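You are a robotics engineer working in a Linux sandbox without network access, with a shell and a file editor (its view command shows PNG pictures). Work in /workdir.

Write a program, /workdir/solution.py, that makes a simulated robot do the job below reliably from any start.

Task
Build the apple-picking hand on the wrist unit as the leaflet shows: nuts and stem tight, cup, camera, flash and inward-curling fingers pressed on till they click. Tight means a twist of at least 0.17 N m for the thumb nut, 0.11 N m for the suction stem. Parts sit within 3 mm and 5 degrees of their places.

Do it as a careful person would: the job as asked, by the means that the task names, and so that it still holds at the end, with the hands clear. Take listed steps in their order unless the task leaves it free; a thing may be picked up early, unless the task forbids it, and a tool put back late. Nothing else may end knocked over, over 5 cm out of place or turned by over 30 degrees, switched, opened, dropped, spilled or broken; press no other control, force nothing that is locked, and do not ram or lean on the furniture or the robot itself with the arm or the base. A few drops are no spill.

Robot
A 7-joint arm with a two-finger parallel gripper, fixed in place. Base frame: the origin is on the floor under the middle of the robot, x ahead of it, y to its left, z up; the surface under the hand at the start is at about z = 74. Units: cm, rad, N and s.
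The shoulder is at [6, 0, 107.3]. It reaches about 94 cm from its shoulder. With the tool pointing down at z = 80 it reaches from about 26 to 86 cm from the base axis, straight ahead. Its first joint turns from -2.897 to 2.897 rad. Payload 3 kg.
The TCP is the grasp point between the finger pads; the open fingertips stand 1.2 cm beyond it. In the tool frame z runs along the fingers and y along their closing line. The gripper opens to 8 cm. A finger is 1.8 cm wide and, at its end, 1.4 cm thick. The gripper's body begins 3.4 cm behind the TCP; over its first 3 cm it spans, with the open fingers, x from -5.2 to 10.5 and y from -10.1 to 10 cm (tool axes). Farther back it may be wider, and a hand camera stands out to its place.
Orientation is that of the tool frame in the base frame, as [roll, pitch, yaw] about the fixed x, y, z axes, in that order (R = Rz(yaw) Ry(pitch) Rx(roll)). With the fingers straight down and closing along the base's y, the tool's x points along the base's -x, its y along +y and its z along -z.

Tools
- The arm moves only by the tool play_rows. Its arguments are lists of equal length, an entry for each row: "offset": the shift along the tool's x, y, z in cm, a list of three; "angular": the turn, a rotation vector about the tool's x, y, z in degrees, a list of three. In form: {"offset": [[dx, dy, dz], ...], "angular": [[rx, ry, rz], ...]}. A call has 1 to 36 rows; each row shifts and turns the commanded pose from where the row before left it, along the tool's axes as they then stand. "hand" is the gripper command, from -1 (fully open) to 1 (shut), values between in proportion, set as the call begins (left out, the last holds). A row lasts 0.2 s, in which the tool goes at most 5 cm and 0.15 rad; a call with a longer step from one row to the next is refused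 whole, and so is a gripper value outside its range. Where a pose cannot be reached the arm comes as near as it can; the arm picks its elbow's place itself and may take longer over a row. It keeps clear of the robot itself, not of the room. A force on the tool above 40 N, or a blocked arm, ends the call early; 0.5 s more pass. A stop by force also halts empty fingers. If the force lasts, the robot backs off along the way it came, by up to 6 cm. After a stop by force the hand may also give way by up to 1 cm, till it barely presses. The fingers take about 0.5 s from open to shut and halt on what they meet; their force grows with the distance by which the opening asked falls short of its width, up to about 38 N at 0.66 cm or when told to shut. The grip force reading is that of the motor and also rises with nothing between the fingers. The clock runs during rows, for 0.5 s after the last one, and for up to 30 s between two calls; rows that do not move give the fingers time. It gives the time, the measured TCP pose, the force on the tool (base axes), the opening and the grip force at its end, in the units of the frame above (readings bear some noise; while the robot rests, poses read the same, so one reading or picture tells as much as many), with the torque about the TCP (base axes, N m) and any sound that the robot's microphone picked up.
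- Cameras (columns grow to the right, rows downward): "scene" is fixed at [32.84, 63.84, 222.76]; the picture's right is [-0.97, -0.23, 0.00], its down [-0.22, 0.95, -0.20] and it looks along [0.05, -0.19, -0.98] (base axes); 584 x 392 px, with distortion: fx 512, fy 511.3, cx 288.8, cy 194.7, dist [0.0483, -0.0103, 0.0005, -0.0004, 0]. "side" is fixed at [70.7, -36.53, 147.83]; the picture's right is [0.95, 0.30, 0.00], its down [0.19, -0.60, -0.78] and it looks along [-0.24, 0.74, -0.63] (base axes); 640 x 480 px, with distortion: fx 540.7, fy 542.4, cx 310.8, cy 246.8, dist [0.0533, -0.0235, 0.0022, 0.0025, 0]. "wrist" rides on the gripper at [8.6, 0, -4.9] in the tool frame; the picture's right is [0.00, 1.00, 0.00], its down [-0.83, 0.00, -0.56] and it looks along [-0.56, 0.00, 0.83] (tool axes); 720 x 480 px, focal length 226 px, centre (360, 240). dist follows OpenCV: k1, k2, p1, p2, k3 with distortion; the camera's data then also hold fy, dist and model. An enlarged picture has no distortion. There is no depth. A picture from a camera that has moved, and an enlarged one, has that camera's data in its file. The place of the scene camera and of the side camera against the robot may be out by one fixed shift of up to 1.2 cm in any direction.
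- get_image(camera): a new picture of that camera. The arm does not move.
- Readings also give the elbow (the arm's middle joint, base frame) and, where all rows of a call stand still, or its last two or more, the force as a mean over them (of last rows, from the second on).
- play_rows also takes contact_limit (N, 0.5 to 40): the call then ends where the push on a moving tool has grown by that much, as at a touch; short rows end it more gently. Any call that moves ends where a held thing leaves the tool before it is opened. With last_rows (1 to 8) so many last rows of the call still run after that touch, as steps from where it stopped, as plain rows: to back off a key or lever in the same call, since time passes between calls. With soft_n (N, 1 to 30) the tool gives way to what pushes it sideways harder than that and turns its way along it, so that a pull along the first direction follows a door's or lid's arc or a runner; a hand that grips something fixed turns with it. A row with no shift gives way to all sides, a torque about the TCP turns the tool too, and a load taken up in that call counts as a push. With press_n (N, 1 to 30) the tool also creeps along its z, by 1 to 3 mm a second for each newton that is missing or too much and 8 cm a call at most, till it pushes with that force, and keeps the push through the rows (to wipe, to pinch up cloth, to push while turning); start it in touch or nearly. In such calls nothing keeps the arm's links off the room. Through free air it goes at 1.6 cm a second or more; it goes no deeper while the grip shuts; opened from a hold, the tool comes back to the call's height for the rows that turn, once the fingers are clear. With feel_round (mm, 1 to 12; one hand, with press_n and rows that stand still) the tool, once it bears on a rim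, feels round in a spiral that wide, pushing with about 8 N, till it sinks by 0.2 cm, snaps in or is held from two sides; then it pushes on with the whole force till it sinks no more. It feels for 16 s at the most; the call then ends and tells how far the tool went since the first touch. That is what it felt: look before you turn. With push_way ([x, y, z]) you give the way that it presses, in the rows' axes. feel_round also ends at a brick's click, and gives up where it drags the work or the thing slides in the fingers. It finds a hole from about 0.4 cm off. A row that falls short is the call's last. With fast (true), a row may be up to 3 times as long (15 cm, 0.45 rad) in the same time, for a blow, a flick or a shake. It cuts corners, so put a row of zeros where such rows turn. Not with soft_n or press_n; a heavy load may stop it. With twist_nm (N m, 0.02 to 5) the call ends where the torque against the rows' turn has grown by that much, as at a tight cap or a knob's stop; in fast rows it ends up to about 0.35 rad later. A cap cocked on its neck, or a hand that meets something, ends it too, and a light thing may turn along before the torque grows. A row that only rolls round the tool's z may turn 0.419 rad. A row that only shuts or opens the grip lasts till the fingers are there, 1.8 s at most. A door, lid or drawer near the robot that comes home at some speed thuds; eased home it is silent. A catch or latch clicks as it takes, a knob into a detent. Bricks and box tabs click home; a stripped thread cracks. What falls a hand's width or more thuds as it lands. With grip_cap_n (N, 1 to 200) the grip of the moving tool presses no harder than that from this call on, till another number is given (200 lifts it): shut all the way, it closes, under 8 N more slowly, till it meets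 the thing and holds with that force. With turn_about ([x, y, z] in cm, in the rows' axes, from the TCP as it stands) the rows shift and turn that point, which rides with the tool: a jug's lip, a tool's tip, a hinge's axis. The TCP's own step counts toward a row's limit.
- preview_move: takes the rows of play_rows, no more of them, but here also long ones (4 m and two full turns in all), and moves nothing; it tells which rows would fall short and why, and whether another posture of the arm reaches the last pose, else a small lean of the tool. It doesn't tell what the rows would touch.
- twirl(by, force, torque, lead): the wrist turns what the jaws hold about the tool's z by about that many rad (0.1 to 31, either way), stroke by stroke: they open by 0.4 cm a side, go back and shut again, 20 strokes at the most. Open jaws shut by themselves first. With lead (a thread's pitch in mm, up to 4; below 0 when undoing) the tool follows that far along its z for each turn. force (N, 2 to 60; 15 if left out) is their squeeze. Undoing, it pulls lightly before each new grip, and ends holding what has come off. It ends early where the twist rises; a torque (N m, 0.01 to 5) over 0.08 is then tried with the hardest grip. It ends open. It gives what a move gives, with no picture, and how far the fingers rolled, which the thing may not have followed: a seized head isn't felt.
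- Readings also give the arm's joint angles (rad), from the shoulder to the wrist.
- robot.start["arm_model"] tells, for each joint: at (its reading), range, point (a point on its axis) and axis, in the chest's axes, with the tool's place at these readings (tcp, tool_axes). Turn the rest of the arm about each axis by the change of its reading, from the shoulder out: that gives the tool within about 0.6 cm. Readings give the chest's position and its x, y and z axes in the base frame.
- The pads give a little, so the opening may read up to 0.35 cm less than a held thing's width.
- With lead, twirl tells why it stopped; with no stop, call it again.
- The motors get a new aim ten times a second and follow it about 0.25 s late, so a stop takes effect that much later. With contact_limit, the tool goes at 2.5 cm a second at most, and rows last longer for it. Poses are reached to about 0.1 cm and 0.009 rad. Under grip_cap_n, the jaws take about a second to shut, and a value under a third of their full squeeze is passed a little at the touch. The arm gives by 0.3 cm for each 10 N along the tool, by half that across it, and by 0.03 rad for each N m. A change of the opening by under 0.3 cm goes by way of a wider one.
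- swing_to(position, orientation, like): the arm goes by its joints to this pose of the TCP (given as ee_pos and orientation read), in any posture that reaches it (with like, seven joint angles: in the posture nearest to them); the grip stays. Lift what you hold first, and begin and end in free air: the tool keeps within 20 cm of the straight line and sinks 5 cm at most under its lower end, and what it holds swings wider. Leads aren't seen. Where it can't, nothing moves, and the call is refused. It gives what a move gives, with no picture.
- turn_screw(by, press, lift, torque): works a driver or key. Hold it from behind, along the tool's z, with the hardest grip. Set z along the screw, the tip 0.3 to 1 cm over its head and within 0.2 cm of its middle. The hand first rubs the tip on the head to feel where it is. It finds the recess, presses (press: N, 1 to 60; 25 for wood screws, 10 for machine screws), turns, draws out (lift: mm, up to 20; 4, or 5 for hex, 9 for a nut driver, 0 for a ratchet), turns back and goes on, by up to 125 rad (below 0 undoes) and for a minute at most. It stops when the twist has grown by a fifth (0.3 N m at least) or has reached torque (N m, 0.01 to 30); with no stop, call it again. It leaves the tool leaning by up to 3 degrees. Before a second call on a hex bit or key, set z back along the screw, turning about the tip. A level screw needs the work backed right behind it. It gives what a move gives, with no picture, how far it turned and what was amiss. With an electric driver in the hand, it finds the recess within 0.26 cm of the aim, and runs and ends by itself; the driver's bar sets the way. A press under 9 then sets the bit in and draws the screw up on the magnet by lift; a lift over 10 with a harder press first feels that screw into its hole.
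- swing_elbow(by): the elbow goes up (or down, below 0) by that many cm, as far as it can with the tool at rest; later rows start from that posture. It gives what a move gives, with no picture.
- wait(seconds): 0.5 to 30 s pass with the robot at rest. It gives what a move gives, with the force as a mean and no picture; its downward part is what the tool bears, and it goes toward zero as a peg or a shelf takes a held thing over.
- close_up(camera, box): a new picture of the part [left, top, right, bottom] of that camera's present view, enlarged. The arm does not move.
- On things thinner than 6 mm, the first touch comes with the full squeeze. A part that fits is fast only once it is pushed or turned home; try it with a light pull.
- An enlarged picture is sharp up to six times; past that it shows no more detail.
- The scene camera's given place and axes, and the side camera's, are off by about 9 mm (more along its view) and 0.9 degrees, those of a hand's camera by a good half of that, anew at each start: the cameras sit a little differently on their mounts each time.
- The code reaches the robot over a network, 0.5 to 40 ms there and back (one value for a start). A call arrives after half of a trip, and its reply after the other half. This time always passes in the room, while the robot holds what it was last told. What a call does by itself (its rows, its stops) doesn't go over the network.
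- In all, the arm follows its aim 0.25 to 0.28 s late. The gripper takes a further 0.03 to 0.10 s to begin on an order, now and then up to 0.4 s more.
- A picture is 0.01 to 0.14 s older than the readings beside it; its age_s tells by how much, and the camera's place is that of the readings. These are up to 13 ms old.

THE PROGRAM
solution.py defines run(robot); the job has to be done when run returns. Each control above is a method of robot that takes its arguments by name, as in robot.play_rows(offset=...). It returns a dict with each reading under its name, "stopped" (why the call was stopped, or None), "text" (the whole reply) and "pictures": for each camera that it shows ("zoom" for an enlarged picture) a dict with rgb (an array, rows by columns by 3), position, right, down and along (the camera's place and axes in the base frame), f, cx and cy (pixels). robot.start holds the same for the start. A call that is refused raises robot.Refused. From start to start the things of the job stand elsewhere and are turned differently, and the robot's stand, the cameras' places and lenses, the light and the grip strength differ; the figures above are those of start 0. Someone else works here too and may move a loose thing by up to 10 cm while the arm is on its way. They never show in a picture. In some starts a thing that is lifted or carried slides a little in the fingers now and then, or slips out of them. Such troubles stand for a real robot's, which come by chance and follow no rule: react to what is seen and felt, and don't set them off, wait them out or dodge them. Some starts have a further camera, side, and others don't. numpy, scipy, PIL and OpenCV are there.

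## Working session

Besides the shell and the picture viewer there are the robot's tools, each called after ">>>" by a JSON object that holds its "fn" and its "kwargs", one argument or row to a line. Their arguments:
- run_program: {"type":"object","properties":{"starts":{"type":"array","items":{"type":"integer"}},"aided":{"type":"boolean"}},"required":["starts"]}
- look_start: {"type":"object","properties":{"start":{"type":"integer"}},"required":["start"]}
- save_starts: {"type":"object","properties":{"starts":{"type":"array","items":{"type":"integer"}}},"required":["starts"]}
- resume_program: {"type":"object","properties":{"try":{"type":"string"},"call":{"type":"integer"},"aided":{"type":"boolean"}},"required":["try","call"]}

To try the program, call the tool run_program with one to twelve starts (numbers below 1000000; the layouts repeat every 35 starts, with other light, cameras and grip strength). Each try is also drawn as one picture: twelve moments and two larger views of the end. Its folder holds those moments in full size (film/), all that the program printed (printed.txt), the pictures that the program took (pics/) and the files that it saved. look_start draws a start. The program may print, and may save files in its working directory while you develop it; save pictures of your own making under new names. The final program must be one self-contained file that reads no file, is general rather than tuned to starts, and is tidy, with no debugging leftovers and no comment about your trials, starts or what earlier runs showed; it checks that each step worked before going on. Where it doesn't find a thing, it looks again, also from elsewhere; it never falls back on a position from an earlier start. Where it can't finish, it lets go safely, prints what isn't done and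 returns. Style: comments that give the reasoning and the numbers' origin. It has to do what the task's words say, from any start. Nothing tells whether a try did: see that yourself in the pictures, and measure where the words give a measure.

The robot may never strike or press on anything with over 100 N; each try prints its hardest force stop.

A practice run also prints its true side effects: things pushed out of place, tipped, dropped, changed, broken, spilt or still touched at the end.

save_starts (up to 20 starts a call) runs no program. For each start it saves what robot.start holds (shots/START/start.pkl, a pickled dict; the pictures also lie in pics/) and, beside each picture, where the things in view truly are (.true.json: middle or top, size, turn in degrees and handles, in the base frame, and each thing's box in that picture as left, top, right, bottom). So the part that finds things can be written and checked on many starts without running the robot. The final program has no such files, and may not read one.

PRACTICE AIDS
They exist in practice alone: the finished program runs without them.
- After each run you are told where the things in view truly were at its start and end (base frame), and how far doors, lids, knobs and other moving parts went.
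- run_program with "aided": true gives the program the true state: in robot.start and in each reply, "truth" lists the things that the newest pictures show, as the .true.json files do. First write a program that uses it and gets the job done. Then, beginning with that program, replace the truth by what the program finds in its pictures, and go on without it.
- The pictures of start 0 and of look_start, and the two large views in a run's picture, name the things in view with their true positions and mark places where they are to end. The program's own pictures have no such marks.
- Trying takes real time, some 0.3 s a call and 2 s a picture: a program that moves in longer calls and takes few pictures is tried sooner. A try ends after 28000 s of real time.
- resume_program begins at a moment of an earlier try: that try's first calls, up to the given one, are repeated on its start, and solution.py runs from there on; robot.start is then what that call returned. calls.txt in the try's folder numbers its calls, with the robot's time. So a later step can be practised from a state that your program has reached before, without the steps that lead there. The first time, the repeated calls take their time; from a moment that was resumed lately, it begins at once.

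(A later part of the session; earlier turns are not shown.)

```bash
cd /workdir; wc -l dev/src/*.py; grep -n "def \|^class " dev/src/g_job.py
```

```text
   230 dev/src/a_geometry.py
   204 dev/src/b_shapes.py
   292 dev/src/c_vision.py
   259 dev/src/d_arm.py
   229 dev/src/e_scene.py
   480 dev/src/f_plan.py
   569 dev/src/g_job.py
  2263 total
11:class Job:
14:    def __init__(self, robot):
25:    def must(self, ran, doing):
29:    def travel(self, goal, opening=None):
43:    def feel_along(self, poses, doing):
48:    def look_from(self, point, bearing, out=11, up=36, pitch=20 * DEG):
60:    def overviews(self):
72:    def tour(self):
92:    def survey(self):
111:    def seek(self, kind, near=None):
117:        def found(views, middle, radius, levels):
135:    def refit(self, thing, views):
143:    def forget_moved(self, views, near=None):
154:    def lost(self, things, where=None):
163:    def approach(self, plan):
180:    def grip(self, plan, T):
195:    def size_up(self, plan):
216:    def take(self, plan):
234:    def slides(self):
241:    def check_hold(self, plan):
266:    def adapted(self, plan):
279:    def carry(self, plan):
295:    def height_over(self, goal):
298:    def unload(self):
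303:    def let_go(self, end):
311:    def park(self, plan):
321:    def drag(self, plan):
331:    def abandon(self):
349:    def lower(self, seat, goal):
367:    def press(self):
377:    def measure(self, thing, target, expected=0.0):
407:    def tighten(self, least):
426:    def turn_down(self, seat, thing, target):
448:    def put_on(self, plan):
462:    def secure(self):
485:    def target_of(self, seat):
493:    def next_plan(self, seat):
513:    def transfer(self, plan):
529:    def step(self, seat):
546:    def build(self):
553:    def finish(self):
561:def run(robot):
```

```bash
cd /workdir; ls runs | tail -30; grep -c snap runs/025_start52/log.txt; grep -n snap runs/025_start52/log.txt | cut -c1-60; cat dev/x_log.py
```

```text
019_start13
019_start14
019_start18
019_start19
019_start2
020_start14
021_start14
022_start13
022_start14
022_start15
022_start16
022_start3
023_start35
023_start36
023_start37
023_start41
023_start45
023_start46
024_start39
024_start40
024_start42
024_start43
024_start44
024_start45
025_start47
025_start48
025_start49
025_start50
025_start52
025_start53
5
857:[740 1123/981]     . play offs=5 pres=10 -> [-9.7   0.01
890:[765 1156/1011]     . play offs=9 cont=8 -> [9.55 0.1  6
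923:[789 1184/1038]     . play offs=14 cont=4 -> [ 0.03  4.7
956:[813 1215/1067]     . play offs=14 cont=4 -> [-4.16 -2.3
994:[840 1251/1101]     . play offs=12 cont=14 -> [ 4.44 -2.
# ---- development harness (not part of the final program)
import pickle, time, traceback, os
np.set_printoptions(precision=2, suppress=True, linewidth=220)
_L = []; _calls = [0]; _t0 = time.time(); _JOB = [None]; _VIEWS = []; _CK = []
def log(*a):
    j = _JOB[0]; _L.append('[%d %.0f/%.0f] ' % (_calls[0], j.arm.reply['time_s'] if j else 0, time.time() - _t0) + ' '.join(map(str, a)))
def U(T):
    s = _JOB[0].scene
    if s is None: return T[:3, 3]
    Q = inv(s.unit.pose) @ T
    return '%s y%.1f t%.1f' % (Q[:3, 3], np.degrees(bearing_of(Q[:3, 0])), np.degrees(np.arccos(min(1, abs(Q[2, 2])))))
class _Robot:
    def __init__(s, r): s._r = r; s.start = r.start; s.Refused = r.Refused
    def __getattr__(s, n):
        def f(**k):
            r = getattr(s._r, n)(**k); _calls[0] += 1
            if 'ee_pos' in r and n != 'close_up':
                T = pose(r['ee_pos'], Rotation.from_euler('xyz', r['orientation']).as_matrix())
                o = {a: (np.round(b, 2).tolist() if a != 'offset' else len(b)) for a, b in k.items() if a not in ('angular', 'push_way')}
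                log('    .', n[:4], ' '.join('%s=%s' % (a[:4], b) for a, b in o.items()), '->', U(T), 'F', np.array(r.get('mean force', r['contact_force'])), 'Tz %.2f' % r['wrist_torque'][2],
                    'w %.2f' % r['grip_width'], 'q7 %.2f' % r['joint angles'][6], 'q3 %.2f' % r['joint angles'][2], r.get('heard') or '', ('STOP ' + r['stopped'].replace('the force on the tool changed by as much as was asked', 'contact').split('; the commanded')[0]) if r['stopped'] else '', r.get('fingers rolled', ''), r.get('strokes', ''))
                if 'truth' in r and n == 'play_rows': _JOB[0].truth = r['truth']
            return r
        return f
def _wrap(cls, name, show):
    f = getattr(cls, name)
    def g(self, *a, **k):
        t = time.process_time()
        try: r = f(self, *a, **k)
        except Trouble as e: log(name, 'TROUBLE', e); raise
        log(name, show(self, r, *a, **k), '(%.0fs)' % (time.process_time() - t)); return r
    setattr(cls, name, g)
def _plan(p):
    if isinstance(p, Drag): return 'DRAG %s from %s tool %s run %s' % (p.thing.kind.name, U(p.thing.pose), U(p.pose), p.run)
    return '%s%s from %s grasp %s lean %.0f/%.0f cost %.1f+%.1f+%.1f open %.1f laden %d to %s' % ('' if p.seat else 'ROUGH ' if p.grasp.rough else 'PARK ', p.thing.kind.name, U(p.thing.pose), p.grasp.pose[:3, 3], lean_of(p.pick.pose) / DEG if p.pick else -1, lean_of(p.put.pose) / DEG, p.grasp.cost, p.pick.cost if p.pick else 0, p.put.cost, p.pick.opening if p.pick else 0, len(p.pick.way_laden) if p.pick else 0, U(p.put.part))
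_like = likeness; _LIKES = []
def likeness(*a, **k):
    r = _like(*a, **k); _LIKES.append(r); return r
def _likes():
    s = ' '.join('%.2f/%.1f' % x for x in _LIKES[-12:]); _LIKES.clear(); return s
_wrap(Job, 'next_plan', lambda s, r, seat: r and '== ' + _plan(r))
_wrap(Job, 'survey', lambda s, r: 'unit %s %.2f mount %s %s missing %s' % (s.scene.unit.place, np.degrees(bearing_of(s.scene.unit.pose[:3, 0])), s.arm.lens.mount[:3, 3], rotvec(s.arm.lens.mount[:3, :3]) * 1000, [k.name for k in s.scene.missing()]))
_wrap(Scene, 'discover', lambda s, r, *a: (_likes() and '') + 'least %.2f ' % a[-1] + '; '.join('%s %s %.2f' % (t.kind.name[-6:], U(t.pose), _like(t, a[0], s.besides(t))[0]) for t in r))
_wrap(Scene, 'rummage', lambda s, r, k, *a: '%s %s %s %s' % (k.name, r, r and U(s.things[-1].pose), _likes()))
_wrap(Job, 'forget_moved', lambda s, r, *a: '%s %s' % ([t.kind.name for t in r], _likes()))
_wrap(Job, 'measure', lambda s, r, t, target, *a: '%s h=%s %s d=%s %s' % (t.kind.name, r and round(r, 2), U(t.pose), (t.pose - target)[:3, 3], _likes()))
for _n in ('lower', 'press', 'turn_down', 'tighten', 'seek', 'abandon', 'park', 'finish'): _wrap(Job, _n, lambda s, r, *a: r)
_wrap(Job, 'carry', lambda s, r, p: '' if r is p else 'REPLAN ' + _plan(r))
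_wrap(Job, 'take', lambda s, r, p: 'vs plan %s %s bias %s %s %s' % ((s.in_hand - inv(p.grasp.pose))[:3, 3], rotvec(s.in_hand[:3, :3] @ p.grasp.pose[:3, :3]) / DEG, (s.first_sight[2] @ s.in_hand - s.in_hand)[:3, 3], rotvec(s.first_sight[2][:3, :3]) / DEG, _likes()))
_wrap(Job, 'transfer', lambda s, r, *a: ''); _wrap(Job, 'secure', lambda s, r, *a: '')
def _refit(self, thing, views, f=Job.refit):
    T = thing.pose; r = f(self, thing, views); log('refit', thing.kind.name, r, (thing.pose - T)[:3, 3], '%.1f' % (apart(T, thing.pose)[1] / DEG), _likes()); return r
Job.refit = _refit
def _hold(self, plan, f=Job.check_hold):
    H = self.in_hand; _LIKES.clear()
    try: f(self, plan)
    finally: log('hold', self.held.kind.name, 'foot', (self.in_hand - H)[:3, 3], 'turn', rotvec(self.in_hand[:3, :3] @ H[:3, :3].T) / DEG, _likes())
Job.check_hold = _hold
def _home(self, goal, point=(0, 0, 0), f=Arm.home_in, **k):
    r = f(self, goal, point, **k); log('homed', r, apply(self.at - goal, point) @ _JOB[0].scene.unit.pose[:3, :3]); return r
Arm.home_in = _home
def _lower(self, seat, goal, f=Job.lower, g=Job.unload):
    def off(): log('  off', (self.arm.at @ self.in_hand - goal)[:3, 3] @ goal[:3, :3])
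    self.unload = lambda: (off(), g(self))
    try: return f(self, seat, goal)
    finally: del self.unload; off()
Job.lower = _lower
def _view(self, p, aim, f=Arm.view):
    j = _JOB[0]
    _VIEWS.append(dict(call=_calls[0], pic={k: (np.asarray(x, np.uint8) if k == 'rgb' else x) for k, x in p.items()}, at=self.at, width=self.width, aim=aim, held=j.in_hand if j.held else None,
                       things=[(t.kind.name, t.pose, t.loose, t is j.held) for t in j.scene.things] if j.scene else []))
    _VIEWS[-1]['pic']['rgb'] = cv2.imencode('.png', _VIEWS[-1]['pic']['rgb'])[1]
    return f(self, p, aim)
Arm.view = _view
def _state(j):
    return dict(call=_calls[0], things=[(t.kind.name, t.pose, t.loose) for t in j.scene.things], outline=j.scene.outline, mount=j.arm.lens.mount, offsets=list(j.arm.lens.offsets), aim=j.arm.aim,
                built=[j.scene.things.index(t) for _, t in j.built], model=j.arm.robot.start['arm_model'])
def _step(self, seat, f=Job.step):
    _CK.append(_state(self)); return f(self, seat)
Job.step = _step
def _init(self, robot, f=Job.__init__):
    f(self, robot); _JOB[0] = self
Job.__init__ = _init
_RESUME = None
def _resume(robot):
    ck = pickle.loads(__import__('base64').b64decode(_RESUME)); _calls[0] = ck['call']
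    robot.start = dict(robot.start, arm_model=ck['model'], pictures=dict(wrist=dict(rgb=np.zeros((480, 720, 3)), f=ck['f'], cx=360, cy=240)))
    def find(j):
        K = {k.name: k for k in PARTS + (UNIT, LEAFLET, PEG_BOARD)}; T = [Thing(K[n], p, l) for n, p, l in ck['things']]
        j.scene = Scene(T[0]); j.scene.things = T; j.scene.outline = ck['outline']; j.planner = Planner(j.scene, j.arm)
        j.arm.lens.mount = ck['mount']; j.arm.lens.offsets = ck['offsets']; j.arm.aim = ck['aim']; j.skip = list(ck['built']); j.left = ck.get('steps', 99)
    def step(j, seat, f=Job.step):
        if j.skip: j.built.append((seat, j.scene.things[j.skip.pop(0)])); return True
        j.left -= 1
        return j.left >= 0 and f(j, seat)
    Job.find_the_unit = find; Job.survey = lambda j: None; Job.step = step
def run(robot, f=run):
    robot = _Robot(robot)
    if _RESUME: _resume(robot)
    try: f(robot)
    except BaseException: log(traceback.format_exc()); print(traceback.format_exc()[-600:])
    finally:
        open('log.txt', 'w').write('\n'.join(_L) + '\n'); j = _JOB[0]
        pickle.dump(dict(views=_VIEWS, ck=_CK, mount=j.arm.lens.mount, offsets=j.arm.lens.offsets, f=robot.start['pictures']['wrist']['f'], things=[(t.kind.name, t.pose, t.loose) for t in j.scene.things] if j.scene else []), open('dev.pkl', 'wb'))
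        print('robot %.0f s, real %.0f s, cpu %.0f s, %d calls, %d pictures' % (j.arm.reply['time_s'], time.time() - _t0, time.process_time(), _calls[0], len(_VIEWS)))
```

```bash
cd /workdir; sed -n 1,300p dev/src/g_job.py
```

```text
# ---------------------------------------------------------------- the job

TABLE_GUESS = 74.0      # from the robot's description; the survey measures the true height
TOUCH = 5               # N; the least push that stands clear of the force sensor's noise while moving
EMPTY = 0.4             # jaws that are shut further hold nothing; the thinnest hold is 1 cm
HOME = 0.25             # how far over its place a part may seem to be; the task allows 0.3 cm
SPARE_TWIST = 0.04      # N m beyond the least; three times the error of a mean of three or four readings
PITCH = 0.1             # of the threads: a nut sinks 0.6 cm in about 35 rad


class Job:
    """Surveys the table and builds the parts in, one after the other."""

    def __init__(self, robot):
        self.arm = Arm(robot)
        self.scene = self.planner = None
        self.held = self.in_hand = None         # the thing in the jaws, and its pose in the tool frame
        self.first_sight = None                 # the jaws' width then, its likeness, and the seeing's error
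        self.placed = None                      # the transfer whose part is on the unit but not yet secured
        self.doubts = []                        # what could not be made sure of
        self.built = []                         # (seat, thing) for each step that is done

    # -- getting about

    def must(self, ran, doing):
        if not ran:
            raise Trouble(f'stopped while {doing}: {self.arm.stopped}')

    def travel(self, goal, opening=None):
        """Takes the hand up, over everything, and to the goal or as near above it as is safe."""
        arm = self.arm
        path = arm.swing(goal)
        heights = self.planner.safe_heights(path, max(arm.width, opening or 0), self.held, self.in_hand)
        heights[[0, -1]] = np.maximum(heights[[0, -1]], (arm.aim[2, 3], goal[2, 3]))
        heights = np.minimum(np.maximum.accumulate(heights), np.maximum.accumulate(heights[::-1])[::-1])
        path = [shifted(T, (height - T[2, 3]) * Z) for T, height in zip(path, heights)]
        if heights[0] > arm.aim[2, 3] + 0.3:
            self.must(arm.move(shifted(arm.aim, (heights[0] - arm.aim[2, 3]) * Z), step=2.5), 'rising')
        arm.straighten()
        rows = arm.paced(path[1:])
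        self.must(arm.play(rows + rows[-1:], opening), 'travelling')

    def feel_along(self, poses, doing):
        """Goes through those poses slowly, and stops at any touch."""
        for T in poses:
            self.must(self.arm.move(T, contact_limit=TOUCH), doing)

    def look_from(self, point, bearing, out=11, up=36, pitch=20 * DEG):
        """Takes the camera that far out from a point toward a bearing, and that far above it."""
        T = pointing_down((0, 0, 0), bearing, pitch)
        eye = point + out * heading(bearing) + up * Z
        try:
            self.travel(self.arm.eased(shifted(T, eye - (T @ CAMERA_ON_TOOL)[:3, 3])), 8.0)
        except Trouble:
            if self.arm.stopped != SHORT:       # a look from where it got to does as well
                raise

    # -- finding things

    def overviews(self):
        """The first picture, and then, as far as they are asked for, others from high over the table."""
        arm = self.arm
        ahead = bearing_of(arm.at[:3, 3] - arm.shoulder)
        yield arm.view(arm.robot.start['pictures']['wrist'], np.r_[arm.at[:2, 3], TABLE_GUESS])
        for turn, out in ((0, 55), (35, 58), (0, 68), (-35, 58)):
            bearing = ahead + turn * DEG
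            below = np.r_[arm.shoulder[:2], TABLE_GUESS] + out * heading(bearing)
            arm.move(shifted(arm.aim, max(0, below[2] + 40 - arm.aim[2, 3]) * Z))
            arm.play(arm.paced(arm.swing(pointing_down(below + 40 * Z, bearing + np.pi, 15 * DEG))), 8.0)
            yield arm.look(below + lathe((60, 0)))

    def tour(self):
        """Pictures of the whole table from its front and its back, and of the unit from each station.

        The low stations hold the tool at another angle, which tells the table's height
        from the camera's place on the hand.
        """
        scene, arm = self.scene, self.arm
        tiles, close, wide = [], [], []
        for side in (-1, 1):
            bearing = bearing_of(scene.unit.pose[:3, 1] * side)
            for x, low in ((28, False), (-6, False), (-40, False), (0, True))[::-side]:
                x += 12 * (side > 0 and not low)
                self.look_from(scene.at(x, 0), bearing, **dict(out=14, up=22, pitch=-20 * DEG) if low else {})
                reach = 20 if low else 29
                tiles.append(arm.look(apply(scene.unit.pose, box(x - reach, x + reach, -22, 22, 0, 0))))
                close.append(arm.look(scene.unit.corners, 0.5))
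                if abs(x) < 10 and not low:
                    wide.append(arm.look(apply(scene.unit.pose, box(-40, 40, -22, 30, 0, 15))))
        return tiles, close, wide

    def survey(self):
        """Finds the unit, calibrates the camera on it, and then finds all else."""
        arm = self.arm
        for view in self.overviews():
            arm.lens.mount = pose()
            found = find_unit(view, arm.shoulder, TABLE_GUESS)
            if found:
                scene = self.scene = Scene(found)
                self.planner = Planner(scene, arm)
                tiles, close, wide = self.tour()
                if scene.calibrate(close):
                    break
        else:
            raise Trouble('The wrist unit was not found.')
        scene.find_leaflet(tiles + wide)
        scene.trace_table(tiles + wide)
        for least in (SURE, LIKELY):
            scene.discover(tiles, scene.unit.place, 62, least)

    def seek(self, kind, near=None):
        """Looks for one more thing of that kind: round a place from three sides, then everywhere."""
        scene, arm = self.scene, self.arm
        if kind not in scene.missing():
            return True

        def found(views, middle, radius, levels):
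            return any(thing.kind is kind for least in levels for thing in scene.discover(views, middle, radius, least))

        views = []
        if near is not None:
            near = np.r_[near[:2], scene.table]
            for turn in (np.pi / 2, np.pi, -np.pi / 2):
                self.look_from(near, bearing_of(near - arm.shoulder) + turn, out=10, up=28)
                views.append(arm.look(near + lathe((17, 0), (12, TALLEST))))
            if found(views, near, 17, (SURE, LIKELY)):
                return True
        tiles, close, _ = self.tour()
        self.forget_moved(tiles)
        return (found(tiles, scene.unit.place, 62, (SURE, LIKELY))
                or scene.rummage(kind, close[1:-1], scene.unit.place, 16)
                or bool(views) and scene.rummage(kind, views, near, 17)
                or found(tiles, scene.unit.place, 62, (GONE + 0.05,)))

    def refit(self, thing, views):
        """Corrects a loose thing's pose by new pictures.  Tells whether it may still be where it was."""
        ways = LEVEL if thing.kind.fold or not thing.upright else SLIDE
        score, sights, T = best_fit(thing.kind, [thing.pose], views, self.scene.besides(thing), ways)
        if sights > 0.3 and score > GONE:
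            thing.pose = T
        return sights <= 0.3 or score > GONE

    def forget_moved(self, views, near=None):
        """Drops the loose things that the pictures don't bear out from the scene, and returns them."""
        moved = []
        for thing in self.scene.things:
            if thing.loose and (near is None or norm((thing.place - near)[:2]) < 20):
                score, sights = likeness(thing, views, self.scene.besides(thing))
                if sights > 0.5 and score < LIKELY and not self.refit(thing, views):
                    moved.append(thing)
        self.scene.things = self.scene.besides(*moved)
        return moved

    def lost(self, things, where=None):
        """Finds things again that are not where they were; what was planned with them is void."""
        self.scene.things = self.scene.besides(*things)
        for thing in things:
            self.seek(thing.kind, thing.place if where is None else where)
        raise Trouble(' and '.join(f'a {thing.kind.name}' for thing in things) + ' had to be found again')

    # -- taking

    def approach(self, plan):
        """Brings the open hand before the part, looking twice on the way.  Returns the grasp's pose."""
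        arm, thing, end = self.arm, plan.thing, plan.pick
        planned = thing.pose
        self.travel(shifted(end.pose, end.way_open[-1]), end.opening)
        moved = self.forget_moved([arm.look(thing.place + lathe((16, 0), (10, TALLEST)))], thing.place)
        if moved:
            self.lost(moved)
        self.feel_along([shifted(end.pose, end.way_open[-1])], 'coming down')
        if not self.refit(thing, [arm.look(thing.corners, 1.0)]):
            self.lost([thing])
        T = thing.pose @ inv(planned) @ end.pose
        shift, turn = apart(T, end.pose)
        if shift > 0.4 or turn > 5 * DEG:
            raise Trouble(f'the {thing.kind.name} has shifted')
        return T

    def grip(self, plan, T):
        """Goes in to T along the planned way and shuts the jaws on the part."""
        arm, end = self.arm, plan.pick
        if arm.home_in(T, contact_limit=TOUCH):
            if plan.grasp.rough:                # shut slowly, or the part is flung away as it swivels
                arm.rest(12, opening=0.0, grip_cap_n=4)
            arm.rest(4, opening=0.0, grip_cap_n=200)
            # The pads give by up to 0.35 cm; a part that is gripped askew reads wider.
            if (EMPTY if plan.grasp.rough else plan.grasp.width - 0.5) < arm.width < end.opening - 0.3:
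                return
        self.planner.shunned.append(T)
        arm.rest(4, opening=end.opening)
        arm.move(shifted(arm.aim, end.way_open[-1]), contact_limit=2 * TOUCH)
        self.lost([plan.thing])

    def size_up(self, plan):
        """Sees how the part sits in the jaws, which have centred it and, unless it jams, turned it into line."""
        arm, thing = self.arm, plan.thing
        views, others = [arm.look(thing.corners, 1.5)], self.scene.besides(thing)
        in_line = arm.at @ inv(plan.grasp.pose)
        starts = [shifted(in_line, (thing.pose - in_line)[2, 3] * Z), thing.pose]
        if plan.grasp.rough:
            middle = arm.at[:3, 3]
            starts = [pose(middle, yaw=turn * DEG) @ pose(-middle) @ starts[0]
                      for turn in sorted(range(-75, 76, 15), key=abs)]
        elif arm.width > plan.grasp.width + 0.05:
            starts.reverse()
        ways = FREE if not thing.upright else LEVEL if thing.kind.fold else SLIDE
        score, sights, T = best_fit(thing.kind, starts, views, others, ways, SURE + 0.1)
        seen = sights > 0.3 and score > GONE
        thing.pose = T if seen else starts[0]
        self.held, self.in_hand = thing, inv(arm.at) @ thing.pose
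        score, _, T = best_fit(thing.kind, [thing.pose], views, others, self.slides())
        error = inv(arm.at) @ T @ inv(self.in_hand)
        self.first_sight = (arm.width, min(score, 0.8), error) if seen else (arm.width, 0.7, pose())

    def take(self, plan):
        """Picks the part up.  One that catches on something is put back."""
        arm = self.arm
        plan.thing.pose = plan.pick.part        # of the poses that look alike, the one that the plan counts with
        self.grip(plan, self.approach(plan))
        self.size_up(plan)
        start = arm.aim
        try:
            self.feel_along([shifted(start, offset) for offset in plan.pick.way_laden], 'lifting')
        except Trouble:
            if arm.width > EMPTY:
                self.planner.shunned.append(start)
                arm.move(start, contact_limit=TOUCH)
                self.let_go(plan.pick)
            raise

    # -- carrying

    def slides(self):
        """The ways in which the held part can move between the pads."""
        x, y, z = self.arm.at[:3, :3].T
        lever = self.held.middle - self.arm.at[:3, 3]
        ways = [np.r_[x, 0, 0, 0], np.r_[z, 0, 0, 0], np.r_[np.cross(y, lever), y]]
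        return np.array(ways + [np.r_[0, 0, 0, self.held.pose[:3, 2]]] * (self.held.kind is COVER))

    def check_hold(self, plan):
        """Sees whether the part has slid in the fingers, and if so how it sits now.

        One picture misjudges distance and tilt a little.  So the pose is kept while the part
        shows in the same spot, and else corrected by the error that the first picture showed.
        """
        arm, thing = self.arm, self.held
        if arm.width < EMPTY:
            raise Trouble(f'the {thing.kind.name} has fallen')
        thing.pose = arm.at @ self.in_hand
        width, first_score, error = self.first_sight
        if abs(arm.width - width) > 0.12:       # it was jammed askew, and has come into line
            return self.size_up(plan)
        views, others = [arm.look(thing.corners, 1.5)], self.scene.besides(thing)
        score, _, T = best_fit(thing.kind, [thing.pose], views, others, np.c_[arm.at[:3, :2].T, np.zeros((2, 3))])
        if score > first_score - 0.12 and apart(T, thing.pose)[0] < 0.1:
            return
        starts = [arm.at @ pose((x, 0, z), rot(pitch * Y)) @ error @ self.in_hand
                  for pitch, x, z in itertools.product((0, 0.2, -0.2, 0.5, -0.5), (0, 0.7, -0.7), (0, 0.7, -0.7))]
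        score, _, T = best_fit(thing.kind, starts, views, others, self.slides(), first_score - 0.08)
        if score < GONE:
            raise Trouble(f'the {thing.kind.name} is not seen in the fingers')
        self.in_hand = inv(error) @ inv(arm.at) @ T
        thing.pose = arm.at @ self.in_hand

    def adapted(self, plan):
        """That plan, or a new one if the part sits otherwise in the fingers than it counts with."""
        thing, seat, goal = plan.thing, plan.seat, plan.put.part
        shift, turn = apart(goal @ inv(self.in_hand), plan.put.pose)
        if shift < 0.3 and turn < 4 * DEG:
            return plan
        held = Grasp(inv(self.in_hand), plan.grasp.width, rough=plan.grasp.rough)
        fresh = (seat and self.planner.transfer(thing, goal @ thing.kind.twins(), seat, held=held)
                 or self.planner.parking(thing, [pose(), *thing.sides(), thing.pose], held=held))
        if not fresh and (seat or shift > 0.8 or turn > 10 * DEG):      # a free spot has that much to spare
            raise Trouble(f'the {thing.kind.name} sits badly in the fingers')
        return fresh or plan

    def carry(self, plan):
        """Brings the part over where it is to go.  Returns the plan, made anew if the part has slid."""
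        arm, done = self.arm, None
        for _ in range(5):
            plan = self.adapted(plan)
            if plan is done:
                return plan
            goal, seat, done = plan.put.part, plan.seat, plan
            above = goal @ pose((seat.aside, 0, 0)) if seat else goal
            above = shifted(above, (self.scene.table + seat.guide - goal[2, 3] + 1.5 if seat else 2.0) * Z)
            self.travel(above @ inv(self.in_hand))
            if not arm.move(above @ inv(self.in_hand), contact_limit=TOUCH):
                self.must(arm.move(shifted(arm.aim, 1.5 * Z)), 'carrying')
            self.check_hold(plan)
        raise Trouble(f'the {plan.thing.kind.name} keeps sliding in the fingers')

    def height_over(self, goal):
        return (self.arm.at @ self.in_hand)[2, 3] - goal[2, 3]

    def unload(self):
        """Aims the tool at where it is, so that it pushes on nothing."""
        arm = self.arm
```

```bash
cd /workdir; sed -n 300,570p dev/src/g_job.py
```

```text
        arm = self.arm
        arm.move(pose(arm.at[:3, 3], arm.aim[:3, :3]))

    def let_go(self, end):
        arm, thing = self.arm, self.held
        self.unload()
        thing.pose, self.held = arm.at @ self.in_hand, None
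        arm.rest(4, opening=end.opening)
        start = arm.aim
        self.feel_along([shifted(start, offset) for offset in end.way_open], 'drawing back')

    def park(self, plan):
        """Sets the part down on the table and sees that it stays as it was put."""
        arm, thing, goal = self.arm, plan.thing, plan.put.part
        if arm.home_in(shifted(goal, 0.6 * Z) @ inv(self.in_hand), contact_limit=TOUCH):
            arm.move(shifted(arm.aim, -0.9 * Z), step=0.1, contact_limit=2.5)
        self.let_go(plan.put)
        thing.pose, thing.parked = plan.put.rest, thing.parked + 1
        if not self.refit(thing, [arm.look(thing.corners, 1.0)]):
            self.lost([thing])

    def drag(self, plan):
        """Draws a part out under a light fingertip; the pads hold it better than the table does."""
        arm, above = self.arm, shifted(plan.pose, Z)
        self.travel(shifted(above, plan.run), 0.0)
        self.feel_along([shifted(above, plan.run), above], 'reaching in')
        if not arm.move(shifted(above, -1.6 * Z), step=0.1, contact_limit=2):
            arm.move(shifted(arm.aim, plan.run), step=0.3, press_n=3, push_way=arm.downward())
        arm.move(shifted(above, plan.run), contact_limit=TOUCH)
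        self.lost([plan.thing], plan.thing.middle + plan.run)

    def abandon(self):
        """Gets rid of whatever is in the jaws, gently and on a free spot, and finds it again."""
        arm, thing, scene = self.arm, self.held, self.scene
        back = thing.place - arm.at[:3, 3]      # a fall is noticed late, so it lies some way back
        where = arm.at[:3, 3] + unit(back) * min(norm(back) / 2, 10)
        if arm.width > EMPTY:
            where = self.planner.free_spots(thing)[0]
            T = min(pose(where + Z) @ yaws(24) @ pose(R=arm.aim[:3, :3]), key=arm.strain)
            self.travel(T)
            arm.move(T, step=0.3, contact_limit=3)
            self.unload()
            arm.rest(4, opening=min(arm.width + 2, 8.0))
        self.held = None
        scene.things.remove(thing)
        self.seek(thing.kind, where)

    # -- building in

    def lower(self, seat, goal):
        """Leads the part down its guide; tells whether it got to where it rests, or is pressed from."""
        arm, foot = self.arm, self.in_hand[:3, 3]
        above = shifted(goal, (self.scene.table + seat.guide + 0.3 - goal[2, 3]) * Z) @ inv(self.in_hand)
        if not arm.home_in(above, foot, contact_limit=TOUCH):
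            return False
        beyond = 0.3 if seat.click or seat.torque else 0.0 if seat.early else 0.15
        enough = 0.5 if seat.click else HOME    # whatever could catch a part lies higher than that
        for limit in (4, 8, 14, None, 8):
            if limit:
                arm.move(shifted(arm.aim, -(self.height_over(goal) + beyond) * Z), step=0.15, contact_limit=limit)
            else:                               # it bears on the guide's rim
                arm.rest(10, press_n=8, feel_round=3, push_way=arm.downward())
            if arm.width < EMPTY or self.height_over(goal) < enough:
                return arm.width > EMPTY
            self.unload()                       # this also gives way to a chamfer's sideways push
        return False

    def press(self):
        """Presses ever harder till the part clicks; one that wasn't heard to is tried with a light pull."""
        arm = self.arm
        for force in (10, 20, 30):
            arm.rest(5, press_n=force, push_way=arm.downward())
            if any('snap' in sound for sound in arm.heard):
                return True
        self.unload()
        return not arm.move(shifted(arm.aim, 0.3 * Z), step=0.05, contact_limit=2.5)

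    def measure(self, thing, target, expected=0.0):
        """How far above its place a part sits, by new pictures; None if it isn't seen on its guide.

        One picture may err by 0.3 cm, so anything unexpected is checked from other sides.  If the
        part then fits clearly better tilted, it is cocked, and its highest corner counts.
        """
        arm, others, views, heights = self.arm, self.scene.besides(thing), [], []
        corners = apply(target, thing.kind.shape.corners)
        for turn in (0, 2, -2):
            if turn:
                self.travel(arm.eased(pointing_down(arm.aim[:3, 3], bearing_of(arm.aim[:3, 0]) + turn)))
            views.append(arm.look(corners, 1.5))
            score, sights, T = best_fit(thing.kind, [shifted(target, z * Z) for z in (0, 0.6, 1.2)], views[-1:],
                                        others, RAISED, SURE + 0.15)
            # The error lies along the line of sight, and the guide keeps the part within 0.05 cm of its axis.
            off, ray = (T - target)[:3, 3], unit(apply(T, thing.kind.shape.middle) - views[-1].eye)
            off -= ray * (off[:2] @ ray[:2]) / (ray[:2] @ ray[:2] + (0.05 / 0.3) ** 2)
            if sights > 0.3 and score > GONE and norm(off[:2]) < 0.3 and off[2] > -0.4:
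                heights.append(off[2])
                height = np.mean(heights)
                thing.pose = shifted(T, ray * ((target - T)[2, 3] + height * (height > HOME)) / ray[2])
                if score > SURE and abs(height - expected) < HOME:
                    return height
        tilted = [target @ pose(0.5 * Z, rot(0.35 * axis)) for axis in (X, Y, -X, -Y)]
        score, _, T = best_fit(thing.kind, tilted, views, others, FREE)
        if score > max(LIKELY, likeness(thing, views, others)[0] + 0.1) and T[2, 2] < np.cos(5 * DEG):
            thing.pose = T
            return (thing.corners - corners)[:, 2].max()
        return np.mean(heights) if heights else None

    def tighten(self, least):
        """Turns on in small steps with the hardest grip; tells whether the part has surely borne that twist.

        It has if the twist stays while the arm rests.  But near 0.2 N m the pads begin to creep, and
        bite anew on each of the head's flats, ten steps apart.  So the twist at the steps' ends counts
        too, if it is far more than needed, or enough on a second flat.
        """
        arm, twists, borne = self.arm, [0.0] * 2, [0.0] * 7
        arm.rest(5, opening=0.0, grip_cap_n=200)
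        while arm.last_joint < arm.roll_range[1] - 0.2:
            self.must(arm.roll(0.06), 'tightening')
            twists.append(arm.reply['wrist_torque'][2])
            borne.append(np.mean(twists[-3:]))
            if borne[-1] > 1.8 * least or min(borne[-1], max(borne[:-7])) > least + SPARE_TWIST:
                return True
            if twists[-1] > least + SPARE_TWIST / 2 and arm.twist(4) > least + SPARE_TWIST:
                return True
        return False

    def turn_down(self, seat, thing, target):
        """Runs a screwed part down its thread and tightens it; tells whether it is surely tight.

        The strokes are as long as the wrist allows.  Their grip is so light that it slips
        rather than overtighten the part.
        """
        arm, opening = self.arm, thing.kind.holds[0][2] + 0.8
        first, last = arm.roll_range + (0.15, -0.15)
        T = arm.rolled(np.r_[target[:2, 3], thing.pose[2, 3] + seat.grip], -Z, first + 0.2)
        self.travel(T, opening)
        self.must(arm.home_in(T, contact_limit=TOUCH), 'coming down')
        for _ in range(10):
            arm.rest(5, opening=0.0, grip_cap_n=8)
            if not arm.roll(last - arm.last_joint, PITCH, twist_nm=0.06) and 'torque' in arm.stopped:
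                break
            arm.roll(first - arm.last_joint, wait=2, opening=opening)
        arm.roll(min(0, last - 2.5 - arm.last_joint), wait=2, opening=opening)      # room for three flats
        tight = self.tighten(seat.torque)
        arm.rest(4, opening=opening)
        self.feel_along([shifted(arm.aim, 4 * Z)], 'drawing back')
        return tight

    def put_on(self, plan):
        """Puts the held part on its guide, and presses it on if it is one that clicks; tells if it went on."""
        arm, seat = self.arm, plan.seat
        arm.heard.clear()
        if not (self.lower(seat, plan.put.part) and (not seat.click or self.press())):
            self.planner.shunned.append(plan.put.pose)
            self.unload()
            arm.move(shifted(arm.aim, (self.scene.table + seat.guide + 1.5 - (arm.at @ self.in_hand)[2, 3]) * Z),
                     step=0.3)
            return False
        plan.thing.loose, self.placed = not seat.click, plan
        self.let_go(plan.put)
        return True

    def secure(self):
        """Sees that the part just put on sits in its place, and screws it down if it has a thread.

        What has clicked, or has been turned onto its thread, is never pulled at again.
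        """
        thing, seat = self.placed.thing, self.placed.seat
        target = shifted(self.placed.put.part, -seat.early * Z)
        height, tight = self.measure(thing, target, seat.early), not seat.torque
        for _ in range(3):
            if seat.torque and height is not None and thing.upright and not (tight and height < HOME):
                thing.loose = False
                tight = self.turn_down(seat, thing, target)
                height = self.measure(thing, target)
        self.placed = None
        if height is None:
            self.lost([thing], target[:3, 3])
        if height > HOME and thing.loose:
            raise Trouble(f'the {thing.kind.name} is not home')
        if height > HOME or not tight:
            self.doubts.append(f'A {thing.kind.name} could not be shown to be down and fast.')
        thing.loose = False
        self.built.append((seat, thing))

    def target_of(self, seat):
        """A finger follows its knuckle, which has some play in its channel."""
        target = self.scene.unit.pose @ seat.pose
        if seat.kind is FINGER:
            knuckle = min(self.scene.of_kind(KNUCKLE), key=lambda thing: norm(thing.place - target[:3, 3]))
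            target = pose(np.r_[apply(knuckle.pose, 0.8 * X)[:2], target[2, 3]], target[:3, :3])
        return target

    def next_plan(self, seat):
        """The next move for a step: for a part that has been parked, else for the nearest that allows one.

        Where none does, they may have been seen wrongly and are sought anew.
        """
        scene = self.scene
        for tries_left in (2, 1, 0):
            loose = [thing for thing in scene.of_kind(seat.kind) if thing.loose]
            for thing in sorted(loose, key=lambda thing: (not thing.parked, norm(thing.place - scene.unit.place))):
                plan = self.planner.next_move(thing, seat, self.target_of(seat))
                if plan:
                    return plan
            if tries_left:
                self.planner.shunned.clear()
                scene.things = scene.besides(*loose)
                for near in [thing.place for thing in loose] or [None]:
                    self.seek(seat.kind, near)
        print(f'No {seat.kind.name} ' + ('can be reached.' if loose else 'was found.'))
        return None

    def transfer(self, plan):
        """Takes a part and parks it, or puts it on the unit.  A pose that the arm can't get to is shunned."""
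        try:
            self.take(plan)
            for _ in range(3):
                plan = self.carry(plan)
                if not plan.seat:
                    return self.park(plan)
                if self.put_on(plan):
                    return None
        except Trouble:
            if self.arm.stopped and self.arm.width > EMPTY:
                self.planner.shunned.append(plan.put.pose if self.held else plan.pick.pose)
            raise
        raise Trouble(f'the {plan.thing.kind.name} would not go on')

    def step(self, seat):
        """Builds one part in; tells whether that has worked."""
        for _ in range(24):
            try:
                if self.held:
                    self.abandon()
                if self.placed:
                    self.secure()
                    return True
                plan = self.next_plan(seat)
                if not plan:
                    break
                (self.drag if isinstance(plan, Drag) else self.transfer)(plan)
            except Trouble as trouble:
                print(f'{seat.kind.name}: {trouble}')
        return False

    def build(self):
        """The steps depend on each other, so the first that fails ends the work."""
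        self.survey()
        for seat in seats():
            if not self.step(seat):
                break

    def finish(self):
        """Leaves the jaws empty and the hand high over the table's front."""
        if self.held:
            self.abandon()
        if self.scene:
            self.look_from(self.scene.at(0, -10), bearing_of(-self.scene.unit.pose[:3, 1]))


def run(robot):
    job = Job(robot)
    for stage in (job.build, job.finish):
        try:
            stage()
        except Trouble as trouble:
            print(trouble)
    left = [seat.kind.name for seat in seats()[len(job.built):]]
    print('Not done: ' + ', '.join(left) if left else 'The hand is built.', *job.doubts, sep='\n')
```

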